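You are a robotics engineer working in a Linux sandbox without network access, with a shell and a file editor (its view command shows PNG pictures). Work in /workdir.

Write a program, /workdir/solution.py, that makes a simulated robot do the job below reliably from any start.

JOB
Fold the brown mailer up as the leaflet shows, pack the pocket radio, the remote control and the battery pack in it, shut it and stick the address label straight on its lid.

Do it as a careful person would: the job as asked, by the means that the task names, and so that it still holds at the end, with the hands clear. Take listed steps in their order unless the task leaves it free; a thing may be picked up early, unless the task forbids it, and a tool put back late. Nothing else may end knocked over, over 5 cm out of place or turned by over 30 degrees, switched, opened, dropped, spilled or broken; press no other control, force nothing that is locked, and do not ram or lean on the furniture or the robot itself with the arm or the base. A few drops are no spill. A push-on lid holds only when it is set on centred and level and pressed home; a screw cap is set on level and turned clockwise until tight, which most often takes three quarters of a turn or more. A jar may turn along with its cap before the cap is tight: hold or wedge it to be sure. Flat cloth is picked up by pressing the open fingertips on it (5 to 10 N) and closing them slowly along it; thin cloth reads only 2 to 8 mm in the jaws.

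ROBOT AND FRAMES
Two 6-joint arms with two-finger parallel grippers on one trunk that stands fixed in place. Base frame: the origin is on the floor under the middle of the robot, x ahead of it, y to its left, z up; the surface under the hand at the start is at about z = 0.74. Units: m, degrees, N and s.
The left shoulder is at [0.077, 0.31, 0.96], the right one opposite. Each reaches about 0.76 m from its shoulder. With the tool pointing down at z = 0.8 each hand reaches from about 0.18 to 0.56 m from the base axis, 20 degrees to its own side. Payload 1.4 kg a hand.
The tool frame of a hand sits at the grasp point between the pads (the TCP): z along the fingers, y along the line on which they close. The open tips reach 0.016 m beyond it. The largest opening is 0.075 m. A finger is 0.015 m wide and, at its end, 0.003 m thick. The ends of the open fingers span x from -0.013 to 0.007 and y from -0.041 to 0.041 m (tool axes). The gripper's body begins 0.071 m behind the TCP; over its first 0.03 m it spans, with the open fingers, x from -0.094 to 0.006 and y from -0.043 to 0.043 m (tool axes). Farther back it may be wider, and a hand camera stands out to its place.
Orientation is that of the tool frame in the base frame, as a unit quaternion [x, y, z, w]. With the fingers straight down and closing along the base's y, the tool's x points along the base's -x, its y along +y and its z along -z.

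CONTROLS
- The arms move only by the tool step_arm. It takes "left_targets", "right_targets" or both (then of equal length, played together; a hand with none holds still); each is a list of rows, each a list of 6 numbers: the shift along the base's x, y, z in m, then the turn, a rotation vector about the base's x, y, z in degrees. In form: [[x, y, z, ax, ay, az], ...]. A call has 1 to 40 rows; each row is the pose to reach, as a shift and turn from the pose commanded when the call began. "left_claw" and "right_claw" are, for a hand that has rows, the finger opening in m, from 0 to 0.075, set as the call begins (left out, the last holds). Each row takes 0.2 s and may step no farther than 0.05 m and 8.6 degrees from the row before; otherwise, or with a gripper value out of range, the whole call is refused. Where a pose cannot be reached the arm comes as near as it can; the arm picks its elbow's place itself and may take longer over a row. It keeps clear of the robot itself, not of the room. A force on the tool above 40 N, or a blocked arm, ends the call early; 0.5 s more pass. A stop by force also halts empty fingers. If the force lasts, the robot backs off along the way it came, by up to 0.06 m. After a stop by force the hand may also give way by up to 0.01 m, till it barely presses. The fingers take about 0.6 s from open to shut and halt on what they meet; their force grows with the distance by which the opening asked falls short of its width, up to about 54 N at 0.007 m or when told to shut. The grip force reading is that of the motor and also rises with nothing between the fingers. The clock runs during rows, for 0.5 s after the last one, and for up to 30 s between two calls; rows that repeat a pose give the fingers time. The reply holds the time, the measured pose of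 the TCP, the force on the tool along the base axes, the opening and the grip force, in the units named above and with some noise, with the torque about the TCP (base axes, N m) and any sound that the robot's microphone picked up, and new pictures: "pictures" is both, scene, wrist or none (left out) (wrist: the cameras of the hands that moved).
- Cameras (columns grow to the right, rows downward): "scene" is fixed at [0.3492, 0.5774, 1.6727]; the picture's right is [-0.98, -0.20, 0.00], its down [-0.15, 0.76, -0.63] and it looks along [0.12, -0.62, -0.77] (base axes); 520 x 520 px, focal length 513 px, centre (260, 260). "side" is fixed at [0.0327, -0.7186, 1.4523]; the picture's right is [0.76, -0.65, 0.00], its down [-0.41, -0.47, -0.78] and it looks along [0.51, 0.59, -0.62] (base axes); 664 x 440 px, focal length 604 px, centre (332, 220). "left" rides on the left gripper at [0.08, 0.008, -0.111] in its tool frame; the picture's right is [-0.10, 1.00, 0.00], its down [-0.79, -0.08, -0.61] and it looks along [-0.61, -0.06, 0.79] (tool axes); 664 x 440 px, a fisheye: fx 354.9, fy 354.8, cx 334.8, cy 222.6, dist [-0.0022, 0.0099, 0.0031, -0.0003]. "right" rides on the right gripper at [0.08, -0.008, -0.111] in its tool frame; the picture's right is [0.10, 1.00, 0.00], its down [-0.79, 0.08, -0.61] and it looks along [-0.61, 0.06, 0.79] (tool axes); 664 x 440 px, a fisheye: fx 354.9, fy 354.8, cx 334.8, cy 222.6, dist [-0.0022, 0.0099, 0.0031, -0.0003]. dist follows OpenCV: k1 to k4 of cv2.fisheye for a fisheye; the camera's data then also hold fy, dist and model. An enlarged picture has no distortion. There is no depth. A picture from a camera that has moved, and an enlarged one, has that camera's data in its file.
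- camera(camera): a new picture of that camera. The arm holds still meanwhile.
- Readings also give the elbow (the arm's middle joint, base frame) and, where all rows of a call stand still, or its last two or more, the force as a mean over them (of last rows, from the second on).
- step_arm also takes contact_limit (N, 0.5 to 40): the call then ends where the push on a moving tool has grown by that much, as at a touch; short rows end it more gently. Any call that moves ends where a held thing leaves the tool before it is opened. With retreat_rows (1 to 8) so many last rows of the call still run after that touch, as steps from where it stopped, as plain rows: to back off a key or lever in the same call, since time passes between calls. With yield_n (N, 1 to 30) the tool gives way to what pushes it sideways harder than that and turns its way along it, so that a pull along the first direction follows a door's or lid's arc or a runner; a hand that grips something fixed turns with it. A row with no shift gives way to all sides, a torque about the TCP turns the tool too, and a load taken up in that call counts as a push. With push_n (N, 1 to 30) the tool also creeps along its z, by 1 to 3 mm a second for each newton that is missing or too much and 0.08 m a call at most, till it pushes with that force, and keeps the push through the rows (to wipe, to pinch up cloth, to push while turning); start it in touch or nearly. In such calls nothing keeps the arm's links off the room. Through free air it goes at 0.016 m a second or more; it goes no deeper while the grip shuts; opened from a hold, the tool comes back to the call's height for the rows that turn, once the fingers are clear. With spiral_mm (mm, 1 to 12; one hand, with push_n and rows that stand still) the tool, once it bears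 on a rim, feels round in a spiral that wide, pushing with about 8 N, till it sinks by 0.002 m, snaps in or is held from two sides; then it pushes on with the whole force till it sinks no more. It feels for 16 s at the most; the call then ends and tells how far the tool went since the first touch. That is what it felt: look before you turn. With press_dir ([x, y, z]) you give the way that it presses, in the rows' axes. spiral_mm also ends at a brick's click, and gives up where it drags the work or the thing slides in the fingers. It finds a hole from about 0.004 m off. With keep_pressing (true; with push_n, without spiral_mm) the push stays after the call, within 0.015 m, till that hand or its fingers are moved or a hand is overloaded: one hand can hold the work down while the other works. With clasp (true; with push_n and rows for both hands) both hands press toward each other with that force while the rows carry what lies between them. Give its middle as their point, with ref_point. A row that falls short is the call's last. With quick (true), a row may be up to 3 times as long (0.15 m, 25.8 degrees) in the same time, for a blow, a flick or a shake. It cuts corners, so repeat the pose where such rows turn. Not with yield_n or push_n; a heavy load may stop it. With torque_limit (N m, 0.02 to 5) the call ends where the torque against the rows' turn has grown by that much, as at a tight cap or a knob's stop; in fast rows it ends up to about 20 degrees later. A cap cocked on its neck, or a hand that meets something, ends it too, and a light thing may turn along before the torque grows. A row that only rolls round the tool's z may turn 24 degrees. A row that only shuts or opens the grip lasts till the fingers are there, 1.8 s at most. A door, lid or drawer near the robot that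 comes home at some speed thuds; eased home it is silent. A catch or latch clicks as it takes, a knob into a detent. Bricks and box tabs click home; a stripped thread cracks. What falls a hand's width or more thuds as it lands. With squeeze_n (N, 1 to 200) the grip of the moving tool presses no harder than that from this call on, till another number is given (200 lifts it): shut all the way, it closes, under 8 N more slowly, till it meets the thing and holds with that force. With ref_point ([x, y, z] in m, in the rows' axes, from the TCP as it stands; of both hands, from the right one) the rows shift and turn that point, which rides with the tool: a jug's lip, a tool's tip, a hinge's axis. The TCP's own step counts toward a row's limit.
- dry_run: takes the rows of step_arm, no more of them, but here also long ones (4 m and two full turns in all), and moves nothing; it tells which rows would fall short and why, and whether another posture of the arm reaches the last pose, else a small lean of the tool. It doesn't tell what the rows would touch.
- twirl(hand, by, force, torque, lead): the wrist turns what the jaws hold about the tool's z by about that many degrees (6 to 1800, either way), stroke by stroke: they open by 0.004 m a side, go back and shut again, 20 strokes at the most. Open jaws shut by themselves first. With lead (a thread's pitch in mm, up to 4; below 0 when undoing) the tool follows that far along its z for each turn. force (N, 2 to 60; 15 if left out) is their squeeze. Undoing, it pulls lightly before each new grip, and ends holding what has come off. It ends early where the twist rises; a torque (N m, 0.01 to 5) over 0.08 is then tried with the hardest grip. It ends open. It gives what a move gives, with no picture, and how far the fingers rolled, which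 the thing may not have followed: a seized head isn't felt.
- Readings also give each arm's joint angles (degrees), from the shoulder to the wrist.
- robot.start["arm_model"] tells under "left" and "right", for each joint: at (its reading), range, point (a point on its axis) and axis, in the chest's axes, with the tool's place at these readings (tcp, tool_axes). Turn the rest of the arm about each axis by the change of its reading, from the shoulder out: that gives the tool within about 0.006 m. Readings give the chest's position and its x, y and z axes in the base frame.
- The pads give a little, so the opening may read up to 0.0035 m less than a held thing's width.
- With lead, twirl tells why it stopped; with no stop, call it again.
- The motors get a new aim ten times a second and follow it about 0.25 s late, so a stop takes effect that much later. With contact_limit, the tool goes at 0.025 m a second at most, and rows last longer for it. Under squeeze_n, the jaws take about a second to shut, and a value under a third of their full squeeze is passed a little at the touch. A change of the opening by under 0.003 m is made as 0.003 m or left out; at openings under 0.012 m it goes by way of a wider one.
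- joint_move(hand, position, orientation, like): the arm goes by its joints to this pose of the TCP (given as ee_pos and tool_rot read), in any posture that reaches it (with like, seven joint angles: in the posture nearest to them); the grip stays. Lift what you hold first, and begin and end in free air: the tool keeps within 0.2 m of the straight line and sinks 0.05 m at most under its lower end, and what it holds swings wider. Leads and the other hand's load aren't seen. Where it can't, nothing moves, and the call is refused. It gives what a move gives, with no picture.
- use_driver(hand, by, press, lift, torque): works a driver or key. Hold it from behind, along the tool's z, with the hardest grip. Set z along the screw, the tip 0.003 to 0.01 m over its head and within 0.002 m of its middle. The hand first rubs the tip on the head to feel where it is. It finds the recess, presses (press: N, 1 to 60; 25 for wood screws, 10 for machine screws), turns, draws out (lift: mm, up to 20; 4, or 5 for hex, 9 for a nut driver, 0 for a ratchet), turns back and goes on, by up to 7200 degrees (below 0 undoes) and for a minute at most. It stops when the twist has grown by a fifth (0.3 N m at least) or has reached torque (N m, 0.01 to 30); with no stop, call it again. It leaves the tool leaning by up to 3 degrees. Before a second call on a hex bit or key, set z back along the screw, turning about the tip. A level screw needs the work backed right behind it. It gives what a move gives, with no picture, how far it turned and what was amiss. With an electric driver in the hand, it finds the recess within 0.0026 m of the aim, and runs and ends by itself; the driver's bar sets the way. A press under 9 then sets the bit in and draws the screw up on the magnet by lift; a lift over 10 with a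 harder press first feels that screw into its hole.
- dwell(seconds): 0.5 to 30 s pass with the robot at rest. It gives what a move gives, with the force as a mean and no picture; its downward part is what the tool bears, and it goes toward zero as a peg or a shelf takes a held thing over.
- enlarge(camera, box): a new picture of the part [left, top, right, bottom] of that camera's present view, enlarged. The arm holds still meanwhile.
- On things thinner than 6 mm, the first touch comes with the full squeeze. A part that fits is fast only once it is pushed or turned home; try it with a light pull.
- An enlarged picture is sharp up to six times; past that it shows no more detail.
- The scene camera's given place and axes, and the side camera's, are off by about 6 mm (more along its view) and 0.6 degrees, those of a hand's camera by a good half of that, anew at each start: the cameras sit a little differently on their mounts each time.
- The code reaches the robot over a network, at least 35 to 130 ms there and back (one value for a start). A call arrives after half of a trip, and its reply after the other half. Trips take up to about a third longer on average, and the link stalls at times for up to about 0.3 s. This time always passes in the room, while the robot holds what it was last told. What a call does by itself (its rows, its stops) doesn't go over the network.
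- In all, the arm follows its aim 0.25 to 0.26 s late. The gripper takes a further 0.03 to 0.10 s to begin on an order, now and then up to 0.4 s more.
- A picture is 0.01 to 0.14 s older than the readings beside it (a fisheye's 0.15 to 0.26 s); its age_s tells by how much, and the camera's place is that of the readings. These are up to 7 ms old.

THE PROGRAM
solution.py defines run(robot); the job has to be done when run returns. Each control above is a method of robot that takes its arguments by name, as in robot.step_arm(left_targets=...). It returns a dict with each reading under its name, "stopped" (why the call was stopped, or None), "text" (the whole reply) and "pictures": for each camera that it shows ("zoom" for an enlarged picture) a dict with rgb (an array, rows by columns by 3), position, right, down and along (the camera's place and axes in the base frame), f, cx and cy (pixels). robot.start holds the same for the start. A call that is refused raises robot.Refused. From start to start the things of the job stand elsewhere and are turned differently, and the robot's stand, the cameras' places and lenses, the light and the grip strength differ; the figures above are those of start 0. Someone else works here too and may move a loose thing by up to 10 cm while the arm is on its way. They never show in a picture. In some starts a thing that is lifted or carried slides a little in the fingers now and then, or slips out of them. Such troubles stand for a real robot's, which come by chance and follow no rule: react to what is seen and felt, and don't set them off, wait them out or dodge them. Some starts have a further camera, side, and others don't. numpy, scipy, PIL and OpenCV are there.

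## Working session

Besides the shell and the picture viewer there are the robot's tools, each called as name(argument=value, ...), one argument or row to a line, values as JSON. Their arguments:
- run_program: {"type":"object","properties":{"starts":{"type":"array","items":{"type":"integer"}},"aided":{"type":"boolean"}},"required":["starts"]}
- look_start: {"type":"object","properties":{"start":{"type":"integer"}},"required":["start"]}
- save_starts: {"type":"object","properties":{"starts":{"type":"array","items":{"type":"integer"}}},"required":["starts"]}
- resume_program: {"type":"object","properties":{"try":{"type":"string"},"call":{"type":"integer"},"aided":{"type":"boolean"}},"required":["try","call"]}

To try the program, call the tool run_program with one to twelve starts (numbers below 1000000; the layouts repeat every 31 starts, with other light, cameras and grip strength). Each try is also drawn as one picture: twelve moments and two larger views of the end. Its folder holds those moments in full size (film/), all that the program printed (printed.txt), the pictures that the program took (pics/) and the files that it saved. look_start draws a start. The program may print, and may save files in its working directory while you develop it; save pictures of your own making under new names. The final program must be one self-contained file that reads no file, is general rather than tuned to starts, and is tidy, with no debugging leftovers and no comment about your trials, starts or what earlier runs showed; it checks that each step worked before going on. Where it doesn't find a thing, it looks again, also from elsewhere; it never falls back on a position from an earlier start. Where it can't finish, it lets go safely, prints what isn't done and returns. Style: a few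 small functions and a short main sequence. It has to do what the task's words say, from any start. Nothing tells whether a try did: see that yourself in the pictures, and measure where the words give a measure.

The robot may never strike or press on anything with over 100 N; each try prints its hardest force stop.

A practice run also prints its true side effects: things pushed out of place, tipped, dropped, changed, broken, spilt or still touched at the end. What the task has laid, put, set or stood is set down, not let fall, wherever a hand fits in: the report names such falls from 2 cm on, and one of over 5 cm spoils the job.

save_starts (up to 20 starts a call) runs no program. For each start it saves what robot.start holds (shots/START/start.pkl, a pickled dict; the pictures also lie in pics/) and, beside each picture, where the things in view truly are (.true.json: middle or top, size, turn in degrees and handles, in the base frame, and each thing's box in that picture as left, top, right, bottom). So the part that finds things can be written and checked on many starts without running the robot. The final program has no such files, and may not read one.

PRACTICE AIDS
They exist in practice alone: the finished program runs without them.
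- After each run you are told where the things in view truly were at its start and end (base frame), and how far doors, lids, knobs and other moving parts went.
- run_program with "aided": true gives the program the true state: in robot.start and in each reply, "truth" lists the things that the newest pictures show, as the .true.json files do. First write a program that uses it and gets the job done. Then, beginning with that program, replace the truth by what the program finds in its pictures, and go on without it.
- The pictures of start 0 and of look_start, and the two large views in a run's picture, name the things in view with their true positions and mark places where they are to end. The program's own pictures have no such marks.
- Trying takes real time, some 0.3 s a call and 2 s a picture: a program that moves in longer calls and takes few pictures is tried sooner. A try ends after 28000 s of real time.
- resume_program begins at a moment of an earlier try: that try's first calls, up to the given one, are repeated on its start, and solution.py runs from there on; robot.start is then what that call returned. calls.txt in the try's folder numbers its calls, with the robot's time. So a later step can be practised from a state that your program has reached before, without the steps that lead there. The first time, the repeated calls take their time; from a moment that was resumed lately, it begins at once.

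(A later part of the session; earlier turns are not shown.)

run_program(
  starts=[3,17,18,19,20,25,27,28],
  aided=true,
)

```text
start 3: the program ran to its end; ended at 894 s after 507 calls; force stops 0; side effects: none; picture: runs/136_start3/film.png
truly, at the start (base frame, m): brown mailer middle [0.389, -0.014, 0.741], turned -63.0 degrees; pocket radio middle [0.342, 0.296, 0.748], turned -126.0 degrees; brown mailer inside top [0.392, -0.012, 0.743], turned -63.0 degrees; remote control middle [0.447, 0.323, 0.748], turned -91.0 degrees; battery pack middle [0.548, 0.296, 0.748], turned -84.0 degrees; address label middle [0.487, -0.308, 0.815], turned -94.0 degrees; brown mailer left inner wall middle [0.295, 0.17, 0.741], turned to 0.0 degrees (shut 90.0, open 0.0); brown mailer left wall top middle [0.311, 0.137, 0.741], turned to 0.0 degrees (shut 90.0, open 0.0); brown mailer left outer wall middle [0.328, 0.104, 0.741], turned to -0.0 degrees (shut 90.0, open 0.0); brown mailer left back ear middle [0.412, 0.131, 0.741], turned to 0.0 degrees (shut 90.0, open 0.0); brown mailer left front ear middle [0.258, 0.052, 0.741], turned to -0.0 degrees (shut 90.0, open 0.0); brown mailer left lid wing middle [0.493, 0.165, 0.741], turned to 0.0 degrees (shut 90.0, open 0.0); label feeder middle [0.525, -0.31, 0.777], turned -94.0 degrees; duster middle [0.495, -0.572, 0.761], its own corners [[0.571, -0.52, 0.741], [0.575, -0.598, 0.741], [0.419, -0.607, 0.741], [0.524, -0.53, 0.768]], 23% lying open; brown mailer back wall middle [0.467, 0.026, 0.741], turned to -0.0 degrees (shut 90.0, open 0.0); brown mailer right front ear middle [0.366, -0.159, 0.741], turned to -0.0 degrees (shut 90.0, open 0.0)
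truly, at the end (base frame, m): address label middle [0.435, -0.023, 0.809], turned -62.0 degrees; brown mailer left wall top middle [0.381, 0.077, 0.81], turned to 85.1 degrees (shut 90.0, open 0.0); brown mailer right wall top middle [0.475, -0.089, 0.81], turned to 83.7 degrees (shut 90.0, open 0.0); brown mailer right front ear middle [0.449, -0.104, 0.774], turned to 89.5 degrees (shut 90.0, open 0.0); brown mailer left outer wall middle [0.379, 0.08, 0.776], turned to 89.6 degrees (shut 90.0, open 0.0); brown mailer left lid wing middle [0.386, 0.071, 0.782], turned to 89.1 degrees (shut 90.0, open 0.0); brown mailer left inner wall middle [0.383, 0.073, 0.777], turned to 94.3 degrees (shut 90.0, open 0.0); brown mailer right outer wall middle [0.477, -0.091, 0.776], turned to 89.6 degrees (shut 90.0, open 0.0); brown mailer right lid wing middle [0.473, -0.081, 0.782], turned to 89.1 degrees (shut 90.0, open 0.0); brown mailer right inner wall middle [0.473, -0.085, 0.777], turned to 95.7 degrees (shut 90.0, open 0.0); label feeder middle [0.525, -0.31, 0.777], turned -94.0 degrees; brown mailer front wall middle [0.381, -0.033, 0.775], turned to 89.3 degrees (shut 90.0, open 0.0); brown mailer tuck flap middle [0.384, -0.031, 0.774], turned to 88.2 degrees (shut 90.0, open 0.0); brown mailer lid middle [0.428, -0.006, 0.807], turned to 91.4 degrees (shut 90.0, open 0.0); brown mailer back wall middle [0.475, 0.021, 0.776], turned to 91.1 degrees (shut 90.0, open 0.0); duster middle [0.495, -0.572, 0.761], its own corners [[0.571, -0.52, 0.741], [0.575, -0.598, 0.741], [0.419, -0.607, 0.741], [0.524, -0.53, 0.768]], 23% lying open
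truly, parts that move: brown mailer left inner wall turns from 90 (shut) to 0 (open) degrees: 0 at the start, -0.4 to 106.6 on the way, 94.3 at the end; brown mailer left wall top turns from 90 (shut) to 0 (open) degrees: 0 at the start, -0.5 to 98.9 on the way, 85.1 at the end; brown mailer left outer wall turns from 90 (shut) to 0 (open) degrees: -0 at the start, -0.1 to 90.4 on the way, 89.6 at the end; brown mailer left back ear turns from 90 (shut) to 0 (open) degrees: 0 at the start, 0 to 144.5 on the way, 89.5 at the end; brown mailer left front ear turns from 90 (shut) to 0 (open) degrees: -0 at the start, -78.9 to 164.7 on the way, 89.5 at the end; brown mailer left lid wing turns from 90 (shut) to 0 (open) degrees: 0 at the start, 0 to 102.7 on the way, 89.1 at the end; brown mailer back wall turns from 90 (shut) to 0 (open) degrees: -0 at the start, -0.2 to 110.3 on the way, 91.1 at the end; brown mailer right front ear turns from 90 (shut) to 0 (open) degrees: -0 at the start, -78.9 to 163.1 on the way, 89.5 at the end
all done 503 calls

start 17: the program ran to its end; ended at 866 s after 504 calls; force stops 0; side effects: none; picture: runs/136_start17/film.png
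truly, at the start (base frame, m): brown mailer middle [0.458, -0.055, 0.741], turned -73.0 degrees; pocket radio middle [0.422, 0.284, 0.748], turned -88.0 degrees; brown mailer inside top [0.461, -0.054, 0.743], turned -73.0 degrees; remote control middle [0.549, 0.278, 0.748], turned -101.0 degrees; battery pack middle [0.624, 0.289, 0.748], turned -94.0 degrees; address label middle [0.551, -0.448, 0.815], turned -58.0 degrees; label feeder middle [0.582, -0.428, 0.777], turned -58.0 degrees; brown mailer right front ear middle [0.41, -0.194, 0.741], turned to -0.0 degrees (shut 90.0, open 0.0); brown mailer right inner wall middle [0.519, -0.252, 0.741], turned to 0.0 degrees (shut 90.0, open 0.0); brown mailer right wall top middle [0.508, -0.217, 0.741], turned to 0.0 degrees (shut 90.0, open 0.0); brown mailer left inner wall middle [0.396, 0.142, 0.741], turned to 0.0 degrees (shut 90.0, open 0.0); brown mailer right outer wall middle [0.497, -0.181, 0.741], turned to -0.0 degrees (shut 90.0, open 0.0); duster middle [0.595, -0.622, 0.761], its own corners [[0.671, -0.57, 0.741], [0.675, -0.648, 0.741], [0.519, -0.657, 0.741], [0.624, -0.58, 0.768]], 23% lying open
truly, at the end (base frame, m): address label middle [0.438, -0.02, 0.809], turned -61.0 degrees; brown mailer left wall top middle [0.383, 0.083, 0.81], turned to 83.7 degrees (shut 90.0, open 0.0); brown mailer right wall top middle [0.479, -0.082, 0.81], turned to 83.2 degrees (shut 90.0, open 0.0); brown mailer left outer wall middle [0.381, 0.086, 0.776], turned to 89.6 degrees (shut 90.0, open 0.0); brown mailer right front ear middle [0.453, -0.097, 0.774], turned to 89.5 degrees (shut 90.0, open 0.0); brown mailer left lid wing middle [0.388, 0.077, 0.782], turned to 89.1 degrees (shut 90.0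, open 0.0); brown mailer left inner wall middle [0.385, 0.079, 0.777], turned to 95.6 degrees (shut 90.0, open 0.0); brown mailer right outer wall middle [0.481, -0.085, 0.776], turned to 89.6 degrees (shut 90.0, open 0.0); brown mailer right lid wing middle [0.476, -0.074, 0.782], turned to 89.1 degrees (shut 90.0, open 0.0); brown mailer right inner wall middle [0.477, -0.078, 0.777], turned to 96.2 degrees (shut 90.0, open 0.0); brown mailer front wall middle [0.384, -0.027, 0.775], turned to 89.3 degrees (shut 90.0, open 0.0); brown mailer tuck flap middle [0.387, -0.025, 0.774], turned to 88.2 degrees (shut 90.0, open 0.0); brown mailer lid middle [0.431, 0.001, 0.807], turned to 91.4 degrees (shut 90.0, open 0.0); brown mailer back wall middle [0.477, 0.027, 0.776], turned to 91.1 degrees (shut 90.0, open 0.0); label feeder middle [0.582, -0.428, 0.777], turned -58.0 degrees
truly, parts that move: brown mailer right front ear turns from 90 (shut) to 0 (open) degrees: -0 at the start, -78.9 to 163.6 on the way, 89.5 at the end; brown mailer right inner wall turns from 90 (shut) to 0 (open) degrees: 0 at the start, -0.1 to 110.9 on the way, 96.2 at the end; brown mailer right wall top turns from 90 (shut) to 0 (open) degrees: 0 at the start, -0.1 to 99.4 on the way, 83.2 at the end; brown mailer left inner wall turns from 90 (shut) to 0 (open) degrees: 0 at the start, 0 to 111.6 on the way, 95.6 at the end; brown mailer right outer wall turns from 90 (shut) to 0 (open) degrees: -0 at the start, -0 to 90.4 on the way, 89.6 at the end; brown mailer left front ear turns from 90 (shut) to 0 (open) degrees: -0 at the start, -78.9 to 159.4 on the way, 89.5 at the end; brown mailer left wall top turns from 90 (shut) to 0 (open) degrees: 0 at the start, 0 to 99.3 on the way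, 83.7 at the end; brown mailer left outer wall turns from 90 (shut) to 0 (open) degrees: -0 at the start, -0 to 90.4 on the way, 89.6 at the end
all done 500 calls

start 18: the program ran to its end; ended at 463 s after 263 calls; force stops 0; side effects: none; picture: runs/136_start18/film.png
truly, at the start (base frame, m): brown mailer middle [0.362, -0.121, 0.741], turned -125.0 degrees; pocket radio middle [0.299, 0.159, 0.748], turned -99.0 degrees; brown mailer inside top [0.365, -0.123, 0.743], turned -125.0 degrees; remote control middle [0.402, 0.204, 0.748], turned -61.0 degrees; battery pack middle [0.488, 0.151, 0.748], turned -96.0 degrees; address label middle [0.411, -0.52, 0.815], turned -94.0 degrees; brown mailer right outer wall middle [0.286, -0.229, 0.741], turned to -0.0 degrees (shut 90.0, open 0.0); brown mailer back wall middle [0.434, -0.171, 0.741], turned to -0.0 degrees (shut 90.0, open 0.0); brown mailer right back ear middle [0.365, -0.268, 0.741], turned to 0.0 degrees (shut 90.0, open 0.0); brown mailer right wall top middle [0.264, -0.26, 0.741], turned to 0.0 degrees (shut 90.0, open 0.0); brown mailer front wall middle [0.29, -0.071, 0.741], turned to 0.0 degrees (shut 90.0, open 0.0); brown mailer right front ear middle [0.223, -0.169, 0.741], turned to -0.0 degrees (shut 90.0, open 0.0); brown mailer right inner wall middle [0.243, -0.29, 0.741], turned to 0.0 degrees (shut 90.0, open 0.0); brown mailer right lid wing middle [0.44, -0.313, 0.741], turned to 0.0 degrees (shut 90.0, open 0.0); brown mailer lid middle [0.505, -0.221, 0.741], turned to -0.0 degrees (shut 90.0, open 0.0); brown mailer left back ear middle [0.501, -0.073, 0.741], turned to 0.0 degrees (shut 90.0, open 0.0)
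truly, at the end (base frame, m): brown mailer middle [0.526, -0.109, 0.741], turned -67.0 degrees; pocket radio middle [0.299, 0.159, 0.748], turned -99.0 degrees; brown mailer inside top [0.53, -0.108, 0.743], turned -67.0 degrees; remote control middle [0.402, 0.204, 0.748], turned -61.0 degrees; battery pack middle [0.49, 0.157, 0.748], turned -98.0 degrees; address label middle [0.411, -0.52, 0.815], turned -94.0 degrees; brown mailer right front ear middle [0.498, -0.25, 0.761], turned to 0.2 degrees (shut 90.0, open 0.0); brown mailer right outer wall middle [0.577, -0.231, 0.742], turned to 0.3 degrees (shut 90.0, open 0.0); brown mailer front wall middle [0.451, -0.141, 0.761], turned to 36.3 degrees (shut 90.0, open 0.0); brown mailer left lid wing middle [0.592, 0.04, 0.842], turned to 0.7 degrees (shut 90.0, open 0.0); brown mailer right wall top middle [0.592, -0.266, 0.742], turned to -0.3 degrees (shut 90.0, open 0.0); brown mailer right back ear middle [0.639, -0.191, 0.768], turned to 0.1 degrees (shut 90.0, open 0.0); brown mailer right inner wall middle [0.606, -0.3, 0.742], turned to -0.4 degrees (shut 90.0, open 0.0); brown mailer lid middle [0.636, -0.063, 0.842], turned to 6.5 degrees (shut 90.0, open 0.0); brown mailer right lid wing middle [0.679, -0.167, 0.843], turned to 1.4 degrees (shut 90.0, open 0.0); brown mailer left back ear middle [0.547, 0.029, 0.768], turned to 0.6 degrees (shut 90.0, open 0.0)
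truly, parts that move: brown mailer right outer wall turns from 90 (shut) to 0 (open) degrees: -0 at the start, -0.1 to 1.7 on the way, 0.3 at the end; brown mailer back wall turns from 90 (shut) to 0 (open) degrees: -0 at the start, -0.2 to 111.2 on the way, 52.6 at the end; brown mailer right back ear turns from 90 (shut) to 0 (open) degrees: 0 at the start, 0 to 0.1 on the way, 0.1 at the end; brown mailer right wall top turns from 90 (shut) to 0 (open) degrees: 0 at the start, -0.5 to 0.1 on the way, -0.3 at the end; brown mailer front wall turns from 90 (shut) to 0 (open) degrees: 0 at the start, -3.2 to 137.9 on the way, 36.3 at the end; brown mailer right front ear turns from 90 (shut) to 0 (open) degrees: -0 at the start, -7.2 to 0.3 on the way, 0.2 at the end; brown mailer right inner wall turns from 90 (shut) to 0 (open) degrees: 0 at the start, -0.4 to 0 on the way, -0.4 at the end; brown mailer right lid wing turns from 90 (shut) to 0 (open) degrees: 0 at the start, 0 to 1.4 on the way, 1.4 at the end
raise_walls: right hand out of reach, approached as far as the arm can: row 1 (row 1: the arm can't take that pose from this posture; short by 0.0 m and 3.0 degrees)
raise_walls: the front wall does not stay up
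raise_walls: stopped in row 4 (left hand): the arm was blocked (hand on something outside); the commanded pose is now the measured one
raise_walls: the front wall does not stay up
raise_walls: stopped in row 4 (left hand): the arm was blocked (hand on something outside); the commanded pose is now the measured one
FAILED 1 raise_walls stopped in row 4 (left hand): the arm was blocked (hand on something outside); the commanded pose is now the measured one

start 19: the program ran to its end; ended at 893 s after 494 calls; force stops 0; side effects: none; picture: runs/136_start19/film.png
truly, at the start (base frame, m): brown mailer middle [0.333, 0.057, 0.741], turned -61.0 degrees; pocket radio middle [0.277, 0.386, 0.748], turned -74.0 degrees; brown mailer inside top [0.337, 0.059, 0.743], turned -61.0 degrees; remote control middle [0.372, 0.427, 0.748], turned -88.0 degrees; battery pack middle [0.49, 0.335, 0.748], turned -67.0 degrees; address label middle [0.385, -0.313, 0.815], turned -82.0 degrees; brown mailer front wall middle [0.257, 0.015, 0.741], turned to 0.0 degrees (shut 90.0, open 0.0); brown mailer right front ear middle [0.316, -0.089, 0.741], turned to -0.0 degrees (shut 90.0, open 0.0); brown mailer right outer wall middle [0.398, -0.058, 0.741], turned to -0.0 degrees (shut 90.0, open 0.0); brown mailer right wall top middle [0.417, -0.091, 0.741], turned to 0.0 degrees (shut 90.0, open 0.0); brown mailer left front ear middle [0.2, 0.119, 0.741], turned to -0.0 degrees (shut 90.0, open 0.0); brown mailer left inner wall middle [0.232, 0.238, 0.741], turned to 0.0 degrees (shut 90.0, open 0.0); brown mailer left wall top middle [0.25, 0.206, 0.741], turned to 0.0 degrees (shut 90.0, open 0.0); brown mailer right inner wall middle [0.435,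 -0.123, 0.741], turned to 0.0 degrees (shut 90.0, open 0.0); brown mailer left back ear middle [0.351, 0.204, 0.741], turned to 0.0 degrees (shut 90.0, open 0.0); brown mailer left outer wall middle [0.269, 0.173, 0.741], turned to -0.0 degrees (shut 90.0, open 0.0)
truly, at the end (base frame, m): address label middle [0.461, 0.045, 0.809], turned -81.0 degrees; brown mailer left wall top middle [0.442, 0.155, 0.81], turned to 84.1 degrees (shut 90.0, open 0.0); brown mailer right wall top middle [0.471, -0.034, 0.81], turned to 84.7 degrees (shut 90.0, open 0.0); brown mailer left outer wall middle [0.442, 0.158, 0.776], turned to 89.6 degrees (shut 90.0, open 0.0); brown mailer left lid wing middle [0.445, 0.147, 0.782], turned to 89.1 degrees (shut 90.0, open 0.0); brown mailer right outer wall middle [0.472, -0.037, 0.776], turned to 89.6 degrees (shut 90.0, open 0.0); brown mailer left inner wall middle [0.443, 0.151, 0.777], turned to 95.3 degrees (shut 90.0, open 0.0); brown mailer right lid wing middle [0.472, -0.026, 0.782], turned to 89.1 degrees (shut 90.0, open 0.0); brown mailer right inner wall middle [0.471, -0.03, 0.777], turned to 94.7 degrees (shut 90.0, open 0.0); label feeder middle [0.422, -0.309, 0.777], turned -82.0 degrees; brown mailer lid middle [0.457, 0.061, 0.807], turned to 91.4 degrees (shut 90.0, open 0.0); brown mailer front wall middle [0.403, 0.052, 0.775], turned to 89.3 degrees (shut 90.0, open 0.0); mailer leaflet middle [0.805, 0.027, 0.873], turned -89.0 degrees; duster middle [0.445, -0.522, 0.761], its own corners [[0.521, -0.47, 0.741], [0.526, -0.548, 0.741], [0.37, -0.557, 0.741], [0.474, -0.48, 0.768]], 23% lying open; teal shorts middle [0.539, 0.659, 0.776], its own corners (two of the hem, then the upper outer ends) [[0.489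, 0.672, 0.741], [0.494, 0.554, 0.741], [0.605, 0.541, 0.744], [0.627, 0.69, 0.742]], the middle of its top edge [0.559, 0.584, 0.741], 18% lying open
truly, parts that move: brown mailer front wall turns from 90 (shut) to 0 (open) degrees: 0 at the start, -3.9 to 161.9 on the way, 89.3 at the end; brown mailer right front ear turns from 90 (shut) to 0 (open) degrees: -0 at the start, -78.9 to 165 on the way, 89.5 at the end; brown mailer right outer wall turns from 90 (shut) to 0 (open) degrees: -0 at the start, -0 to 90.4 on the way, 89.6 at the end; brown mailer right wall top turns from 90 (shut) to 0 (open) degrees: 0 at the start, -0.6 to 99.4 on the way, 84.7 at the end; brown mailer left front ear turns from 90 (shut) to 0 (open) degrees: -0 at the start, -78.9 to 164.9 on the way, 89.5 at the end; brown mailer left inner wall turns from 90 (shut) to 0 (open) degrees: 0 at the start, -0.2 to 110.3 on the way, 95.3 at the end; brown mailer left wall top turns from 90 (shut) to 0 (open) degrees: 0 at the start, -0.4 to 99.3 on the way, 84.1 at the end; brown mailer right inner wall turns from 90 (shut) to 0 (open) degrees: 0 at the start, -0.4 to 111.3 on the way, 94.7 at the end
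all done 490 calls

start 20: the program ran to its end; ended at 866 s after 503 calls; force stops 0; side effects: none; picture: runs/136_start20/film.png
truly, at the start (base frame, m): brown mailer middle [0.478, 0.022, 0.741], turned -96.0 degrees; pocket radio middle [0.449, 0.329, 0.748], turned -86.0 degrees; brown mailer inside top [0.482, 0.022, 0.743], turned -96.0 degrees; remote control middle [0.535, 0.375, 0.748], turned -94.0 degrees; battery pack middle [0.599, 0.262, 0.748], turned -115.0 degrees; address label middle [0.592, -0.301, 0.815], turned -103.0 degrees; brown mailer right front ear middle [0.379, -0.087, 0.741], turned to -0.0 degrees (shut 90.0, open 0.0); brown mailer left front ear middle [0.405, 0.15, 0.741], turned to -0.0 degrees (shut 90.0, open 0.0); brown mailer right outer wall middle [0.464, -0.11, 0.741], turned to -0.0 degrees (shut 90.0, open 0.0); brown mailer right wall top middle [0.46, -0.147, 0.741], turned to 0.0 degrees (shut 90.0, open 0.0); brown mailer left inner wall middle [0.501, 0.227, 0.741], turned to 0.0 degrees (shut 90.0, open 0.0); brown mailer front wall middle [0.391, 0.031, 0.741], turned to 0.0 degrees (shut 90.0, open 0.0); brown mailer left wall top middle [0.497, 0.191, 0.741], turned to 0.0 degrees (shut 90.0, open 0.0); brown mailer right inner wall middle [0.456, -0.183, 0.741], turned to 0.0 degrees (shut 90.0, open 0.0); brown mailer left outer wall middle [0.493, 0.154, 0.741], turned to -0.0 degrees (shut 90.0, open 0.0); brown mailer right back ear middle [0.551, -0.106, 0.741], turned to 0.0 degrees (shut 90.0, open 0.0)
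truly, at the end (base frame, m): address label middle [0.434, -0.018, 0.809], turned -71.0 degrees; brown mailer left wall top middle [0.396, 0.09, 0.81], turned to 84.9 degrees (shut 90.0, open 0.0); brown mailer right wall top middle [0.46, -0.089, 0.81], turned to 83.5 degrees (shut 90.0, open 0.0); brown mailer left outer wall middle [0.395, 0.094, 0.776], turned to 89.6 degrees (shut 90.0, open 0.0); brown mailer left lid wing middle [0.4, 0.084, 0.782], turned to 89.1 degrees (shut 90.0, open 0.0); brown mailer left inner wall middle [0.398, 0.087, 0.777], turned to 94.4 degrees (shut 90.0, open 0.0); brown mailer right outer wall middle [0.461, -0.092, 0.776], turned to 89.6 degrees (shut 90.0, open 0.0); brown mailer right lid wing middle [0.459, -0.081, 0.782], turned to 89.1 degrees (shut 90.0, open 0.0); brown mailer right inner wall middle [0.458, -0.086, 0.777], turned to 95.9 degrees (shut 90.0, open 0.0); brown mailer lid middle [0.428, 0.001, 0.807], turned to 91.4 degrees (shut 90.0, open 0.0); brown mailer front wall middle [0.377, -0.017, 0.775], turned to 89.3 degrees (shut 90.0, open 0.0); brown mailer tuck flap middle [0.379, -0.016, 0.774], turned to 88.2 degrees (shut 90.0, open 0.0); label feeder middle [0.629, -0.309, 0.777], turned -103.0 degrees; duster middle [0.595, -0.572, 0.761], its own corners [[0.671, -0.52, 0.741], [0.675, -0.598, 0.741], [0.519, -0.607, 0.741], [0.624, -0.53, 0.768]], 23% lying open
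truly, parts that move: brown mailer right front ear turns from 90 (shut) to 0 (open) degrees: -0 at the start, -78.9 to 163.5 on the way, 89.5 at the end; brown mailer left front ear turns from 90 (shut) to 0 (open) degrees: -0 at the start, -78.9 to 164.4 on the way, 89.5 at the end; brown mailer right outer wall turns from 90 (shut) to 0 (open) degrees: -0 at the start, -0 to 90.4 on the way, 89.6 at the end; brown mailer right wall top turns from 90 (shut) to 0 (open) degrees: 0 at the start, -0.4 to 99.5 on the way, 83.5 at the end; brown mailer left inner wall turns from 90 (shut) to 0 (open) degrees: 0 at the start, -0.3 to 110.8 on the way, 94.4 at the end; brown mailer front wall turns from 90 (shut) to 0 (open) degrees: 0 at the start, -1.9 to 162 on the way, 89.3 at the end; brown mailer left wall top turns from 90 (shut) to 0 (open) degrees: 0 at the start, -0.4 to 99.1 on the way, 84.9 at the end; brown mailer right inner wall turns from 90 (shut) to 0 (open) degrees: 0 at the start, -0.2 to 111 on the way, 95.9 at the end
all done 499 calls

start 25: the program ran to its end; ended at 872 s after 513 calls; force stops 0; side effects: none; picture: runs/136_start25/film.png
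truly, at the start (base frame, m): brown mailer middle [0.397, 0.04, 0.741], turned -98.0 degrees; pocket radio middle [0.418, 0.331, 0.748], turned -92.0 degrees; brown mailer inside top [0.401, 0.039, 0.743], turned -98.0 degrees; remote control middle [0.498, 0.332, 0.748], turned -75.0 degrees; battery pack middle [0.587, 0.335, 0.748], turned -108.0 degrees; address label middle [0.505, -0.324, 0.815], turned -126.0 degrees; brown mailer left inner wall middle [0.426, 0.244, 0.741], turned to 0.0 degrees (shut 90.0, open 0.0); brown mailer left wall top middle [0.421, 0.208, 0.741], turned to 0.0 degrees (shut 90.0, open 0.0); brown mailer left front ear middle [0.328, 0.169, 0.741], turned to -0.0 degrees (shut 90.0, open 0.0); brown mailer left outer wall middle [0.416, 0.171, 0.741], turned to -0.0 degrees (shut 90.0, open 0.0); brown mailer left back ear middle [0.5, 0.145, 0.741], turned to 0.0 degrees (shut 90.0, open 0.0); label feeder middle [0.535, -0.346, 0.777], turned -126.0 degrees; brown mailer front wall middle [0.311, 0.052, 0.741], turned to -0.0 degrees (shut 90.0, open 0.0); brown mailer right inner wall middle [0.368, -0.165, 0.741], turned to 0.0 degrees (shut 90.0, open 0.0); brown mailer left lid wing middle [0.586, 0.126, 0.741], turned to 0.0 degrees (shut 90.0, open 0.0); duster middle [0.545, -0.572, 0.761], its own corners [[0.621, -0.52, 0.741], [0.626, -0.598, 0.741], [0.47, -0.607, 0.741], [0.574, -0.53, 0.768]], 23% lying open
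truly, at the end (base frame, m): address label middle [0.406, -0.01, 0.809], turned -108.0 degrees; brown mailer right wall top middle [0.384, -0.086, 0.81], turned to 85.3 degrees (shut 90.0, open 0.0); brown mailer left wall top middle [0.443, 0.095, 0.81], turned to 84.3 degrees (shut 90.0, open 0.0); brown mailer right outer wall middle [0.383, -0.089, 0.776], turned to 89.6 degrees (shut 90.0, open 0.0); brown mailer right lid wing middle [0.388, -0.079, 0.782], turned to 89.1 degrees (shut 90.0, open 0.0); brown mailer right inner wall middle [0.386, -0.082, 0.777], turned to 94.1 degrees (shut 90.0, open 0.0); brown mailer left outer wall middle [0.444, 0.099, 0.776], turned to 89.6 degrees (shut 90.0, open 0.0); brown mailer left lid wing middle [0.442, 0.087, 0.782], turned to 89.1 degrees (shut 90.0, open 0.0); brown mailer left inner wall middle [0.442, 0.092, 0.777], turned to 95.0 degrees (shut 90.0, open 0.0); brown mailer lid middle [0.414, 0.005, 0.807], turned to 91.4 degrees (shut 90.0, open 0.0); brown mailer front wall middle [0.362, 0.022, 0.775], turned to 89.3 degrees (shut 90.0, open 0.0); brown mailer tuck flap middle [0.365, 0.021, 0.774], turned to 88.2 degrees (shut 90.0, open 0.0); brown mailer back wall middle [0.465, -0.012, 0.776], turned to 91.1 degrees (shut 90.0, open 0.0); label feeder middle [0.535, -0.346, 0.777], turned -126.0 degrees; duster middle [0.545, -0.572, 0.761], its own corners [[0.621, -0.52, 0.741], [0.626, -0.598, 0.741], [0.47, -0.607, 0.741], [0.574, -0.53, 0.768]], 23% lying open
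truly, parts that move: brown mailer left inner wall turns from 90 (shut) to 0 (open) degrees: 0 at the start, -0.1 to 110 on the way, 95 at the end; brown mailer left wall top turns from 90 (shut) to 0 (open) degrees: 0 at the start, -0.1 to 98.3 on the way, 84.3 at the end; brown mailer left front ear turns from 90 (shut) to 0 (open) degrees: -0 at the start, -78.8 to 165 on the way, 89.5 at the end; brown mailer left outer wall turns from 90 (shut) to 0 (open) degrees: -0 at the start, -0 to 90.4 on the way, 89.6 at the end; brown mailer left back ear turns from 90 (shut) to 0 (open) degrees: 0 at the start, 0 to 147.6 on the way, 89.5 at the end; brown mailer front wall turns from 90 (shut) to 0 (open) degrees: -0 at the start, -3.9 to 162.1 on the way, 89.3 at the end; brown mailer right inner wall turns from 90 (shut) to 0 (open) degrees: 0 at the start, -0.1 to 111.2 on the way, 94.1 at the end; brown mailer left lid wing turns from 90 (shut) to 0 (open) degrees: 0 at the start, 0 to 101.6 on the way, 89.1 at the end
pack: the battery pack is not where it was
all done 509 calls

start 27: the program ran to its end; ended at 917 s after 511 calls; force stops 0; side effects: none; picture: runs/136_start27/film.png
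truly, at the start (base frame, m): brown mailer middle [0.314, 0.035, 0.741], turned -102.0 degrees; pocket radio middle [0.297, 0.339, 0.748], turned -110.0 degrees; brown mailer inside top [0.318, 0.034, 0.743], turned -102.0 degrees; remote control middle [0.382, 0.385, 0.748], turned -90.0 degrees; battery pack middle [0.446, 0.337, 0.748], turned -91.0 degrees; address label middle [0.393, -0.326, 0.815], turned -84.0 degrees; brown mailer right outer wall middle [0.286, -0.095, 0.741], turned to -0.0 degrees (shut 90.0, open 0.0); brown mailer right front ear middle [0.204, -0.063, 0.741], turned to -0.0 degrees (shut 90.0, open 0.0); brown mailer front wall middle [0.228, 0.053, 0.741], turned to 0.0 degrees (shut 90.0, open 0.0); brown mailer right wall top middle [0.278, -0.131, 0.741], turned to 0.0 degrees (shut 90.0, open 0.0); brown mailer right back ear middle [0.373, -0.1, 0.741], turned to 0.0 degrees (shut 90.0, open 0.0); brown mailer back wall middle [0.4, 0.016, 0.741], turned to -0.0 degrees (shut 90.0, open 0.0); brown mailer right inner wall middle [0.27, -0.167, 0.741], turned to 0.0 degrees (shut 90.0, open 0.0); brown mailer left front ear middle [0.254, 0.169, 0.741], turned to -0.0 degrees (shut 90.0, open 0.0); brown mailer left outer wall middle [0.342, 0.164, 0.741], turned to -0.0 degrees (shut 90.0, open 0.0); brown mailer right lid wing middle [0.46, -0.112, 0.741], turned to 0.0 degrees (shut 90.0, open 0.0)
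truly, at the end (base frame, m): address label middle [0.433, -0.02, 0.809], turned -80.0 degrees; brown mailer left wall top middle [0.41, 0.091, 0.81], turned to 84.9 degrees (shut 90.0, open 0.0); brown mailer right wall top middle [0.445, -0.096, 0.81], turned to 85.7 degrees (shut 90.0, open 0.0); brown mailer left outer wall middle [0.409, 0.095, 0.776], turned to 89.6 degrees (shut 90.0, open 0.0); brown mailer left lid wing middle [0.413, 0.084, 0.782], turned to 89.1 degrees (shut 90.0, open 0.0); brown mailer right outer wall middle [0.446, -0.099, 0.776], turned to 89.6 degrees (shut 90.0, open 0.0); brown mailer left inner wall middle [0.41, 0.088, 0.777], turned to 94.4 degrees (shut 90.0, open 0.0); brown mailer right lid wing middle [0.445, -0.088, 0.782], turned to 88.1 degrees (shut 90.0, open 0.0); brown mailer right inner wall middle [0.444, -0.092, 0.777], turned to 94.6 degrees (shut 90.0, open 0.0); label feeder middle [0.431, -0.322, 0.777], turned -84.0 degrees; brown mailer lid middle [0.428, -0.002, 0.807], turned to 91.5 degrees (shut 90.0, open 0.0); brown mailer front wall middle [0.374, -0.012, 0.775], turned to 89.3 degrees (shut 90.0, open 0.0); brown mailer back wall middle [0.48, 0.008, 0.776], turned to 91.1 degrees (shut 90.0, open 0.0); duster middle [0.445, -0.572, 0.761], its own corners [[0.521, -0.52, 0.741], [0.526, -0.598, 0.741], [0.37, -0.607, 0.741], [0.474, -0.53, 0.768]], 23% lying open; mailer leaflet middle [0.782, -0.029, 0.873], turned -93.0 degrees
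truly, parts that move: brown mailer right outer wall turns from 90 (shut) to 0 (open) degrees: -0 at the start, -0 to 90.4 on the way, 89.6 at the end; brown mailer right front ear turns from 90 (shut) to 0 (open) degrees: -0 at the start, -78.8 to 165.4 on the way, 89.5 at the end; brown mailer front wall turns from 90 (shut) to 0 (open) degrees: 0 at the start, -1.5 to 162 on the way, 89.3 at the end; brown mailer right wall top turns from 90 (shut) to 0 (open) degrees: 0 at the start, -0.8 to 99.5 on the way, 85.7 at the end; brown mailer right back ear turns from 90 (shut) to 0 (open) degrees: 0 at the start, 0 to 145.5 on the way, 89.5 at the end; brown mailer back wall turns from 90 (shut) to 0 (open) degrees: -0 at the start, -0.1 to 110.3 on the way, 91.1 at the end; brown mailer right inner wall turns from 90 (shut) to 0 (open) degrees: 0 at the start, -0.7 to 109.8 on the way, 94.6 at the end; brown mailer left front ear turns from 90 (shut) to 0 (open) degrees: -0 at the start, -78.9 to 165.3 on the way, 89.5 at the end
all done 507 calls

start 28: the program ran to its end; ended at 913 s after 511 calls; force stops 0; side effects: none; picture: runs/136_start28/film.png
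truly, at the start (base frame, m): brown mailer middle [0.309, -0.168, 0.741], turned -108.0 degrees; pocket radio middle [0.304, 0.187, 0.748], turned -80.0 degrees; brown mailer inside top [0.313, -0.169, 0.743], turned -108.0 degrees; remote control middle [0.382, 0.184, 0.748], turned -93.0 degrees; battery pack middle [0.452, 0.171, 0.748], turned -108.0 degrees; address label middle [0.458, -0.49, 0.815], turned -64.0 degrees; brown mailer back wall middle [0.393, -0.195, 0.741], turned to -0.0 degrees (shut 90.0, open 0.0); brown mailer left inner wall middle [0.374, 0.028, 0.741], turned to 0.0 degrees (shut 90.0, open 0.0); brown mailer right back ear middle [0.354, -0.308, 0.741], turned to 0.0 degrees (shut 90.0, open 0.0); brown mailer left wall top middle [0.362, -0.006, 0.741], turned to 0.0 degrees (shut 90.0, open 0.0); brown mailer right outer wall middle [0.268, -0.294, 0.741], turned to -0.0 degrees (shut 90.0, open 0.0); brown mailer front wall middle [0.226, -0.14, 0.741], turned to 0.0 degrees (shut 90.0, open 0.0); brown mailer left front ear middle [0.264, -0.028, 0.741], turned to -0.0 degrees (shut 90.0, open 0.0); brown mailer lid middle [0.475, -0.222, 0.741], turned to -0.0 degrees (shut 90.0, open 0.0); brown mailer left outer wall middle [0.351, -0.042, 0.741], turned to -0.0 degrees (shut 90.0, open 0.0); brown mailer right wall top middle [0.256, -0.329, 0.741], turned to 0.0 degrees (shut 90.0, open 0.0)
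truly, at the end (base frame, m): address label middle [0.444, -0.019, 0.809], turned -62.0 degrees; brown mailer left wall top middle [0.391, 0.085, 0.81], turned to 85.1 degrees (shut 90.0, open 0.0); brown mailer right wall top middle [0.485, -0.081, 0.81], turned to 85.3 degrees (shut 90.0, open 0.0); brown mailer right front ear middle [0.459, -0.096, 0.774], turned to 89.5 degrees (shut 90.0, open 0.0); brown mailer left outer wall middle [0.39, 0.087, 0.776], turned to 89.6 degrees (shut 90.0, open 0.0); brown mailer left lid wing middle [0.397, 0.079, 0.782], turned to 89.1 degrees (shut 90.0, open 0.0); brown mailer left inner wall middle [0.393, 0.081, 0.777], turned to 94.3 degrees (shut 90.0, open 0.0); brown mailer right outer wall middle [0.487, -0.084, 0.776], turned to 89.6 degrees (shut 90.0, open 0.0); brown mailer right lid wing middle [0.483, -0.073, 0.782], turned to 89.1 degrees (shut 90.0, open 0.0); brown mailer right inner wall middle [0.484, -0.078, 0.777], turned to 94.0 degrees (shut 90.0, open 0.0); brown mailer front wall middle [0.391, -0.025, 0.775], turned to 89.3 degrees (shut 90.0, open 0.0); brown mailer tuck flap middle [0.394, -0.024, 0.774], turned to 88.2 degrees (shut 90.0, open 0.0); brown mailer lid middle [0.439, 0.002, 0.807], turned to 91.4 degrees (shut 90.0, open 0.0); brown mailer back wall middle [0.485, 0.028, 0.776], turned to 91.1 degrees (shut 90.0, open 0.0); label feeder middle [0.492, -0.474, 0.777], turned -64.0 degrees; teal shorts middle [0.539, 0.459, 0.776], its own corners (two of the hem, then the upper outer ends) [[0.489, 0.471, 0.741], [0.495, 0.353, 0.741], [0.605, 0.341, 0.744], [0.627, 0.49, 0.742]], the middle of its top edge [0.559, 0.383, 0.741], 18% lying open
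truly, parts that move: brown mailer back wall turns from 90 (shut) to 0 (open) degrees: -0 at the start, -0.3 to 109.9 on the way, 91.1 at the end; brown mailer left inner wall turns from 90 (shut) to 0 (open) degrees: 0 at the start, -0.6 to 109.9 on the way, 94.3 at the end; brown mailer right back ear turns from 90 (shut) to 0 (open) degrees: 0 at the start, -0.1 to 147.4 on the way, 89.5 at the end; brown mailer left wall top turns from 90 (shut) to 0 (open) degrees: 0 at the start, -0.8 to 98.9 on the way, 85.1 at the end; brown mailer right outer wall turns from 90 (shut) to 0 (open) degrees: -0 at the start, -0 to 90.4 on the way, 89.6 at the end; brown mailer front wall turns from 90 (shut) to 0 (open) degrees: 0 at the start, -2.6 to 162.1 on the way, 89.3 at the end; brown mailer left front ear turns from 90 (shut) to 0 (open) degrees: -0 at the start, -78.9 to 165.2 on the way, 89.5 at the end; brown mailer lid turns from 90 (shut) to 0 (open) degrees: -0 at the start, -0 to 91.5 on the way, 91.4 at the end
pack: the remote control slipped from the fingers
all done 507 calls
```

```bash
cd /workdir; ./sm 136 | sed 's/ [A-Za-z]*=[-0-9]*//g; s/PRINT//' | grep -v "all done" | cut -c1-170
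```

```text
== 136_start17 marks: 1:28 2:134 3:169 4:204 5:257 6:297 7:389 8:447 9:489 10:500 .2
#496 END [431. 0. -60.] adla[21. -4. 69.]-1 pora[-4. 8. 11.]+1 reco[-1. 6. 27.]-1 bapa[ 4. 11. 42.]+88
== 136_start18 marks: 1:30 .6
#104  raise_walls: right hand out of reach, approached as far as the arm can: row 1 (row 1: the arm can't take that pose from this posture; short by 0.0 m and 3.0 degrees
#160  raise_walls: the front wall does not stay up
#186  raise_walls: stopped in row 4 (left hand): the arm was blocked (hand on something outside); the commanded pose is now the measured one
#220  raise_walls: the front wall does not stay up
#250  raise_walls: stopped in row 4 (left hand): the arm was blocked (hand on something outside); the commanded pose is now the measured one
#259  FAILED 1 raise_walls stopped in row 4 (left hand): the arm was blocked (hand on something outside); the commanded pose is now the measured one
#259 END [ 526. -109. -67.] adla[ 333. -266. 75.]-27 pora[-335. -104. 8.]-32 reco[-337. 8. 8.]+6 bapa[-259. 71. 8.]-31
== 136_start19 marks: 1:36 2:122 3:157 4:192 5:245 6:287 7:379 8:437 9:479 10:490 .4
#486 END [457. 61. -81.] adla[16. 1. 69.]+0 pora[-7. 8. 11.]+1 reco[-1. 9. 27.]-1 bapa[-0. 10. 42.]-1
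== 136_start20 marks: 1:30 2:128 3:163 4:198 5:251 6:291 7:382 8:440 9:488 10:499 .5
#495 END [428. 1. -71.] adla[20. -1. 69.]+0 pora[-4. 8. 11.]+2 reco[-4. 8. 27.]+2 bapa[-2. 9. 42.]-90
== 136_start25 marks: 1:28 2:125 3:160 4:195 5:248 6:290 7:392 8:450 9:498 10:509 .1
#356  pack: the battery pack is not where it was
#505 END [ 414. 5. -108.] adla[17. -3. 69.]+0 pora[-6. 9. 11.]+0 reco[-1. 7. 27.]+0 bapa[ 0. 9. 42.]+89
== 136_start27 marks: 1:36 2:133 3:168 4:203 5:256 6:298 7:390 8:448 9:496 10:507 .4
#503 END [427. -2. -79.] adla[19. 2. 69.]-1 pora[-3. 7. 11.]+0 reco[-7. 5. 27.]-1 bapa[-3. 11. 42.]-2
== 136_start28 marks: 1:32 2:119 3:154 4:189 5:242 6:284 7:396 8:454 9:496 10:507 .8
#327  pack: the remote control slipped from the fingers
#503 END [438. 2. -60.] adla[21. -5. 69.]-2 pora[ 5. 6. 11.]+1 reco[-2. 7. 27.]-1 bapa[-2. 4. 42.]+88
== 136_start3 marks: 1:30 2:136 3:171 4:206 5:259 6:301 7:392 8:450 9:492 10:503 .1
#499 END [428. -6. -60.] adla[18. -2. 69.]-2 pora[-1. 8. 11.]+0 reco[-4. 7. 27.]+0 bapa[ 1. 9. 42.]+0
```

```bash
cd /workdir; ./lg 136_start18 100 105 | cut -c1-140 | head -8; W=170 ./lg 136_start18 | grep -E "LOOK|PRINT" | sed 's/<attempt[:0-9]*//; s/<slide:[0-9]*//; s/steady:[0-9]*//' | tail -19 | cut -c1-150
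```

```text
 #100 t169 pinch_front:1009 R[60 -94 41]>[56 -86 45] o8.5 f[1 -3 1] s2 
 #101 t172 pinch_front:1010 R[60 -67 57]>[57 -66 56] o2.3 f[2 -2 1] s3 
 #102 t176 raise_front:1031 R[60 -54 58]>[57 -49 59] o2.3 f[1 -2 -3] s4 
 #103 t178 raise_front:1032 R[60 -91 45]>[55 -73 55] o2.3 f[0 -1 -5] s7 
 #104 t180 let_go:799 R[60 -91 45]>[55 -71 56] o50.0 f[0 0 0] s1 !! right hand out of reach, approached as far as the arm can: row 1 (row 1:
PRINT raise_walls: right hand out of reach, approached as far as the arm can: row 1 (row 1: the arm can't take that pose from this posture; 
 #105 t181 withdraw:1846 R[55 -71 56]>[61 -90 46] o70.0 f[3 -7 17] s4 
LOOK 6 #73 raise_front:1035 m0.95 [375.6 -165. -92.8] > [374.9 -165. -92.9] err [5.9 -2. 0.1] 
LOOK 7 #84 raise_front:1035 m0.95 [374.9 -165. -92.9] > [374.6 -165.5 -93.3] err [5.6 -2.5 -0.3] fr=12>3(2)
LOOK 8 #95 raise_front:1035 m0.96 [374.6 -165.5 -93.3] > [374.1 -165.7 -93.4] err [6.1 -2.7 -0.4] fr=12>14(16)
PRINT raise_walls: right hand out of reach, approached as far as the arm can: row 1 (row 1: the arm can't take that pose from this posture; short by 0
LOOK 9 #111 m0.96 [374.1 -165.7 -93.4] > [380.9 -161.5 -93.7] err [4.9 -3.5 -0.7] fr=44>49(50)
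LOOK 10 #120 <raise_back:1084 m0.97 [321. -161.5 -95.] > [314. -160.7 -95.4] err [7. -0.7 -0.4] fr=80>80(81)
LOOK 11 #143 <raise_back:1116 m0.95 [385. -150.7 -92.] > [381.5 -152.6 -91.9] err [7.5 -0.6 0.1] fr=80>75(81) ba=49>52(48)
LOOK 12 #162 overbend_front:1152 m0.92 [381.5 -152.6 -91.9] > [403.8 -157.8 -79.5] err [0.8 -1.8 -0.5] fr=87>68(67) ba=52>51(?)
PRINT raise_walls: the front wall does not stay up
LOOK 13 #165 m0.95 [403.8 -157.8 -79.5] > [407.5 -158.3 -79.2] err [4.5 -2.3 -0.2] fr=68>66(67) ba=51>52(?)
LOOK 14 #175 raise_front:1035 m0.86 [407.5 -158.3 -79.2] > [442.7 -144.2 -76.] err [-2.3 -5.2 -1.] fr=66>60(57) ba=52>45(?)
PRINT raise_walls: stopped in row 4 (left hand): the arm was blocked (hand on something outside); the commanded pose is now the measured one
LOOK 15 #199 m0.95 [442.7 -144.2 -76.] > [453.8 -141.8 -70.1] err [4.8 -2.8 -0.1] fr=75>74(74) ba=45>49(?)
LOOK 16 #222 overbend_front:1152 m0.92 [453.8 -141.8 -70.1] > [514.5 -118. -67.2] err [5.5 -3. -0.2] fr=87>18(20) ba=49>51(?)
PRINT raise_walls: the front wall does not stay up
LOOK 17 #225 m0.93 [514.5 -118. -67.2] > [514.9 -117.7 -67.1] err [5.9 -2.7 -0.1] fr=18>18(20) ba=51>51(?)
LOOK 18 #238 raise_front:1035 m0.93 [514.9 -117.7 -67.1] > [515.8 -119.4 -66.3] err [5.8 -3.4 -0.3] fr=44>34(36) ba=51>53(?)
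PRINT raise_walls: stopped in row 4 (left hand): the arm was blocked (hand on something outside); the commanded pose is now the measured one
PRINT FAILED 1 raise_walls stopped in row 4 (left hand): the arm was blocked (hand on something outside); the commanded pose is now the measured one
```

```bash
cd /workdir && ./lg 136_start18 144 160 | grep -v LOOK | sed 's/ o0.0//g; s/ t[0-9]* / /' | cut -c1-140; ./lg 136_start18 166 175 | grep -v LOOK | sed 's/ o0.0//g; s/ t[0-9]* / /' | cut -c1-120 | head -8; for r in 135_start4 135_start6 136_start28 136_start17; do grep -E "sweep|LOOK.*overbend" runs/$r/log.txt | sed -n '2p;4p' | sed 's/<[a-z_]*:[0-9]*//g; s/  */ /g; s/\[ /[/g; s/ o0.0//g; s/ t[0-9]* / /' | cut -c1-125; done
```

```text
 #144 hold_down:1075 L[-90 28 128]>[-90 27 128] f[1 0 0] s4 other s8
 #145 hold_down:1076 L[-50 28 93]>[-51 27 92] f[1 0 0] s5 other s8
 #146 press:804 L[-50 28 18]>[-50 27 18] f[0 0 -1] s2 other s8
 #147 press:805 L[-50 28 1]>[-49 29 7] f[1 0 -2] s3 other s8
 #148 press:806 L[-50 28 7]>[-53 28 3] f[-2 -1 -19] s22 other s8
 #149 sweep:1135 R[66 -50 52]>[69 -36 55] o34.2 f[-1 3 1] s4 L[-50 28 7]>[-52 29 3] f[-3 -5 -16] s19 
 #150 sweep:1135 R[66 14 12]>[69 -7 16] o34.6 f[-4 8 -22] s18 L[-50 28 7]>[-51 31 3] f[-3 -3 -17] s20 
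 #151 overbend_front:1143 R[66 14 12]>[70 -20 7] o34.9 f[-3 8 -24] s16 other s19
 #152 overbend_front:1143 R[66 14 12]>[70 -20 6] o34.9 f[-3 8 -28] s22 other s20
 #153 overbend_front:1143 R[66 14 12]>[71 -20 6] o34.9 f[-3 8 -32] s26 other s20
 #154 overbend_front:1143 R[66 14 12]>[71 -21 5] o34.9 f[-3 7 -36] s29 other s20
 #155 overbend_front:1143 R[66 14 12]>[72 -21 4] o34.9 f[-3 7 -39] s32 other s20
 #156 overbend_front:1144 R[66 14 12]>[72 -21 4] o34.9 f[-2 7 -39] s31 other s20
 #158 sweep:1135 R[66 -54 51]>[66 -47 51] o34.0 f[1 -2 2] s3 L[-50 28 7]>[-50 35 3] f[-3 -3 -17] s21 
 #158 sweep:1135 R[66 -54 51]>[66 -47 51] o34.0 f[1 -2 2] s3 L[-50 28 7]>[-50 35 3] f[-3 -3 -17] s21 
 #159 overbend_front:1147 R[66 -54 111]>[66 -50 111] o34.0 f[0 -1 2] s2 L[-180 8 137]>[-188 4 131] f[3 1 1] s5 
 #160 overbend_front:1152 L[-243 -33 150]>[-251 -40 142] o74.5 f[3 2 -3] s3 R[137 -33 150]>[136 -28 150] o74.9 f[0 0 1] s2 
PRINT raise_walls: the front wall does not stay up
 #166 pinch_front:1004 R[60 -68 80]>[61 -66 80] o29.9 f[0 -2 2] s3 
 #167 pinch_front:1005 R[60 -65 25]>[60 -65 24] o29.9 f[1 -2 2] s3 
 #168 pinch_front:1006 R[60 -61 11]>[61 -63 10] o29.9 f[0 -1 0] s5 
 #169 pinch_front:1007 R[60 -61 11]>[61 -61 9] f[1 -3 3] s2 
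 #170 pinch_front:1010 R[60 -56 13]>[62 -62 7] f[1 -2 2] s2 
 #171 let_go:799 R[60 -56 13]>[62 -45 14] o49.7 f[1 -4 3] s1 
 #172 let_go:800 R[60 -56 63]>[62 -52 65] o49.9 f[0 -2 2] s2 
 #173 raise_front:1035 L[-250 -5 150]>[-249 -6 150] o74.5 f[4 2 -4] s2 R[128 -43 150]>[129 -41 150] o74.9 f[-1 0 1] s4 
 #128 sweep:1127 R[64 14 12]>[66 16 29] o34.4 f[-6 8 -27] s22 L[-50 28 8]>[-49 27 2] f[-4 -3 -17] s19 
LOOK 9 #138 overbend_front:1144 m0.95 0.5s [385.4 -147.8 -92.1] > [390.8 -152.4 -87.3] err [-2.2 3.6 0.7] fr=87>93(92)~1 ba=5
 #122 sweep:1127 R[63 14 12]>[63 21 31] o34.3 f[-5 7 -25] s22 L[-50 28 6]>[-51 29 0] f[-3 -3 -17] s21 
LOOK 9 #133 overbend_front:1144 m0.97 0.6s [383.1 -166. -92. ] > [390.3 -171.3 -86.7] err [5.3 1.7 0.3] fr=87>89(89)~1 ba=50>
 #107 sweep:1135 R[65 14 12]>[68 17 29] o34.2 f[-6 8 -25] s22 L[-50 28 9]>[-50 23 3] f[-4 -3 -17] s19 
LOOK 8 #118 overbend_front:1152 m0.96 0.5s [386.2 -149.9 -92.2] > [391.6 -153.9 -88.2] err [-9.4 -2.9 -0.2] fr=87>93(92)~1 ba
 #123 sweep:1135 R[64 14 12]>[66 14 29] o34.3 f[-7 8 -25] s23 L[-50 28 6]>[-50 23 1] f[-4 -3 -18] s20 
LOOK 10 #133 overbend_front:1152 m0.97 0.6s [417. -79.4 -92.5] > [423.2 -83. -88.8] err [-3.8 -3. 0.2] fr=87>95(?)~1 ba=49>50
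```

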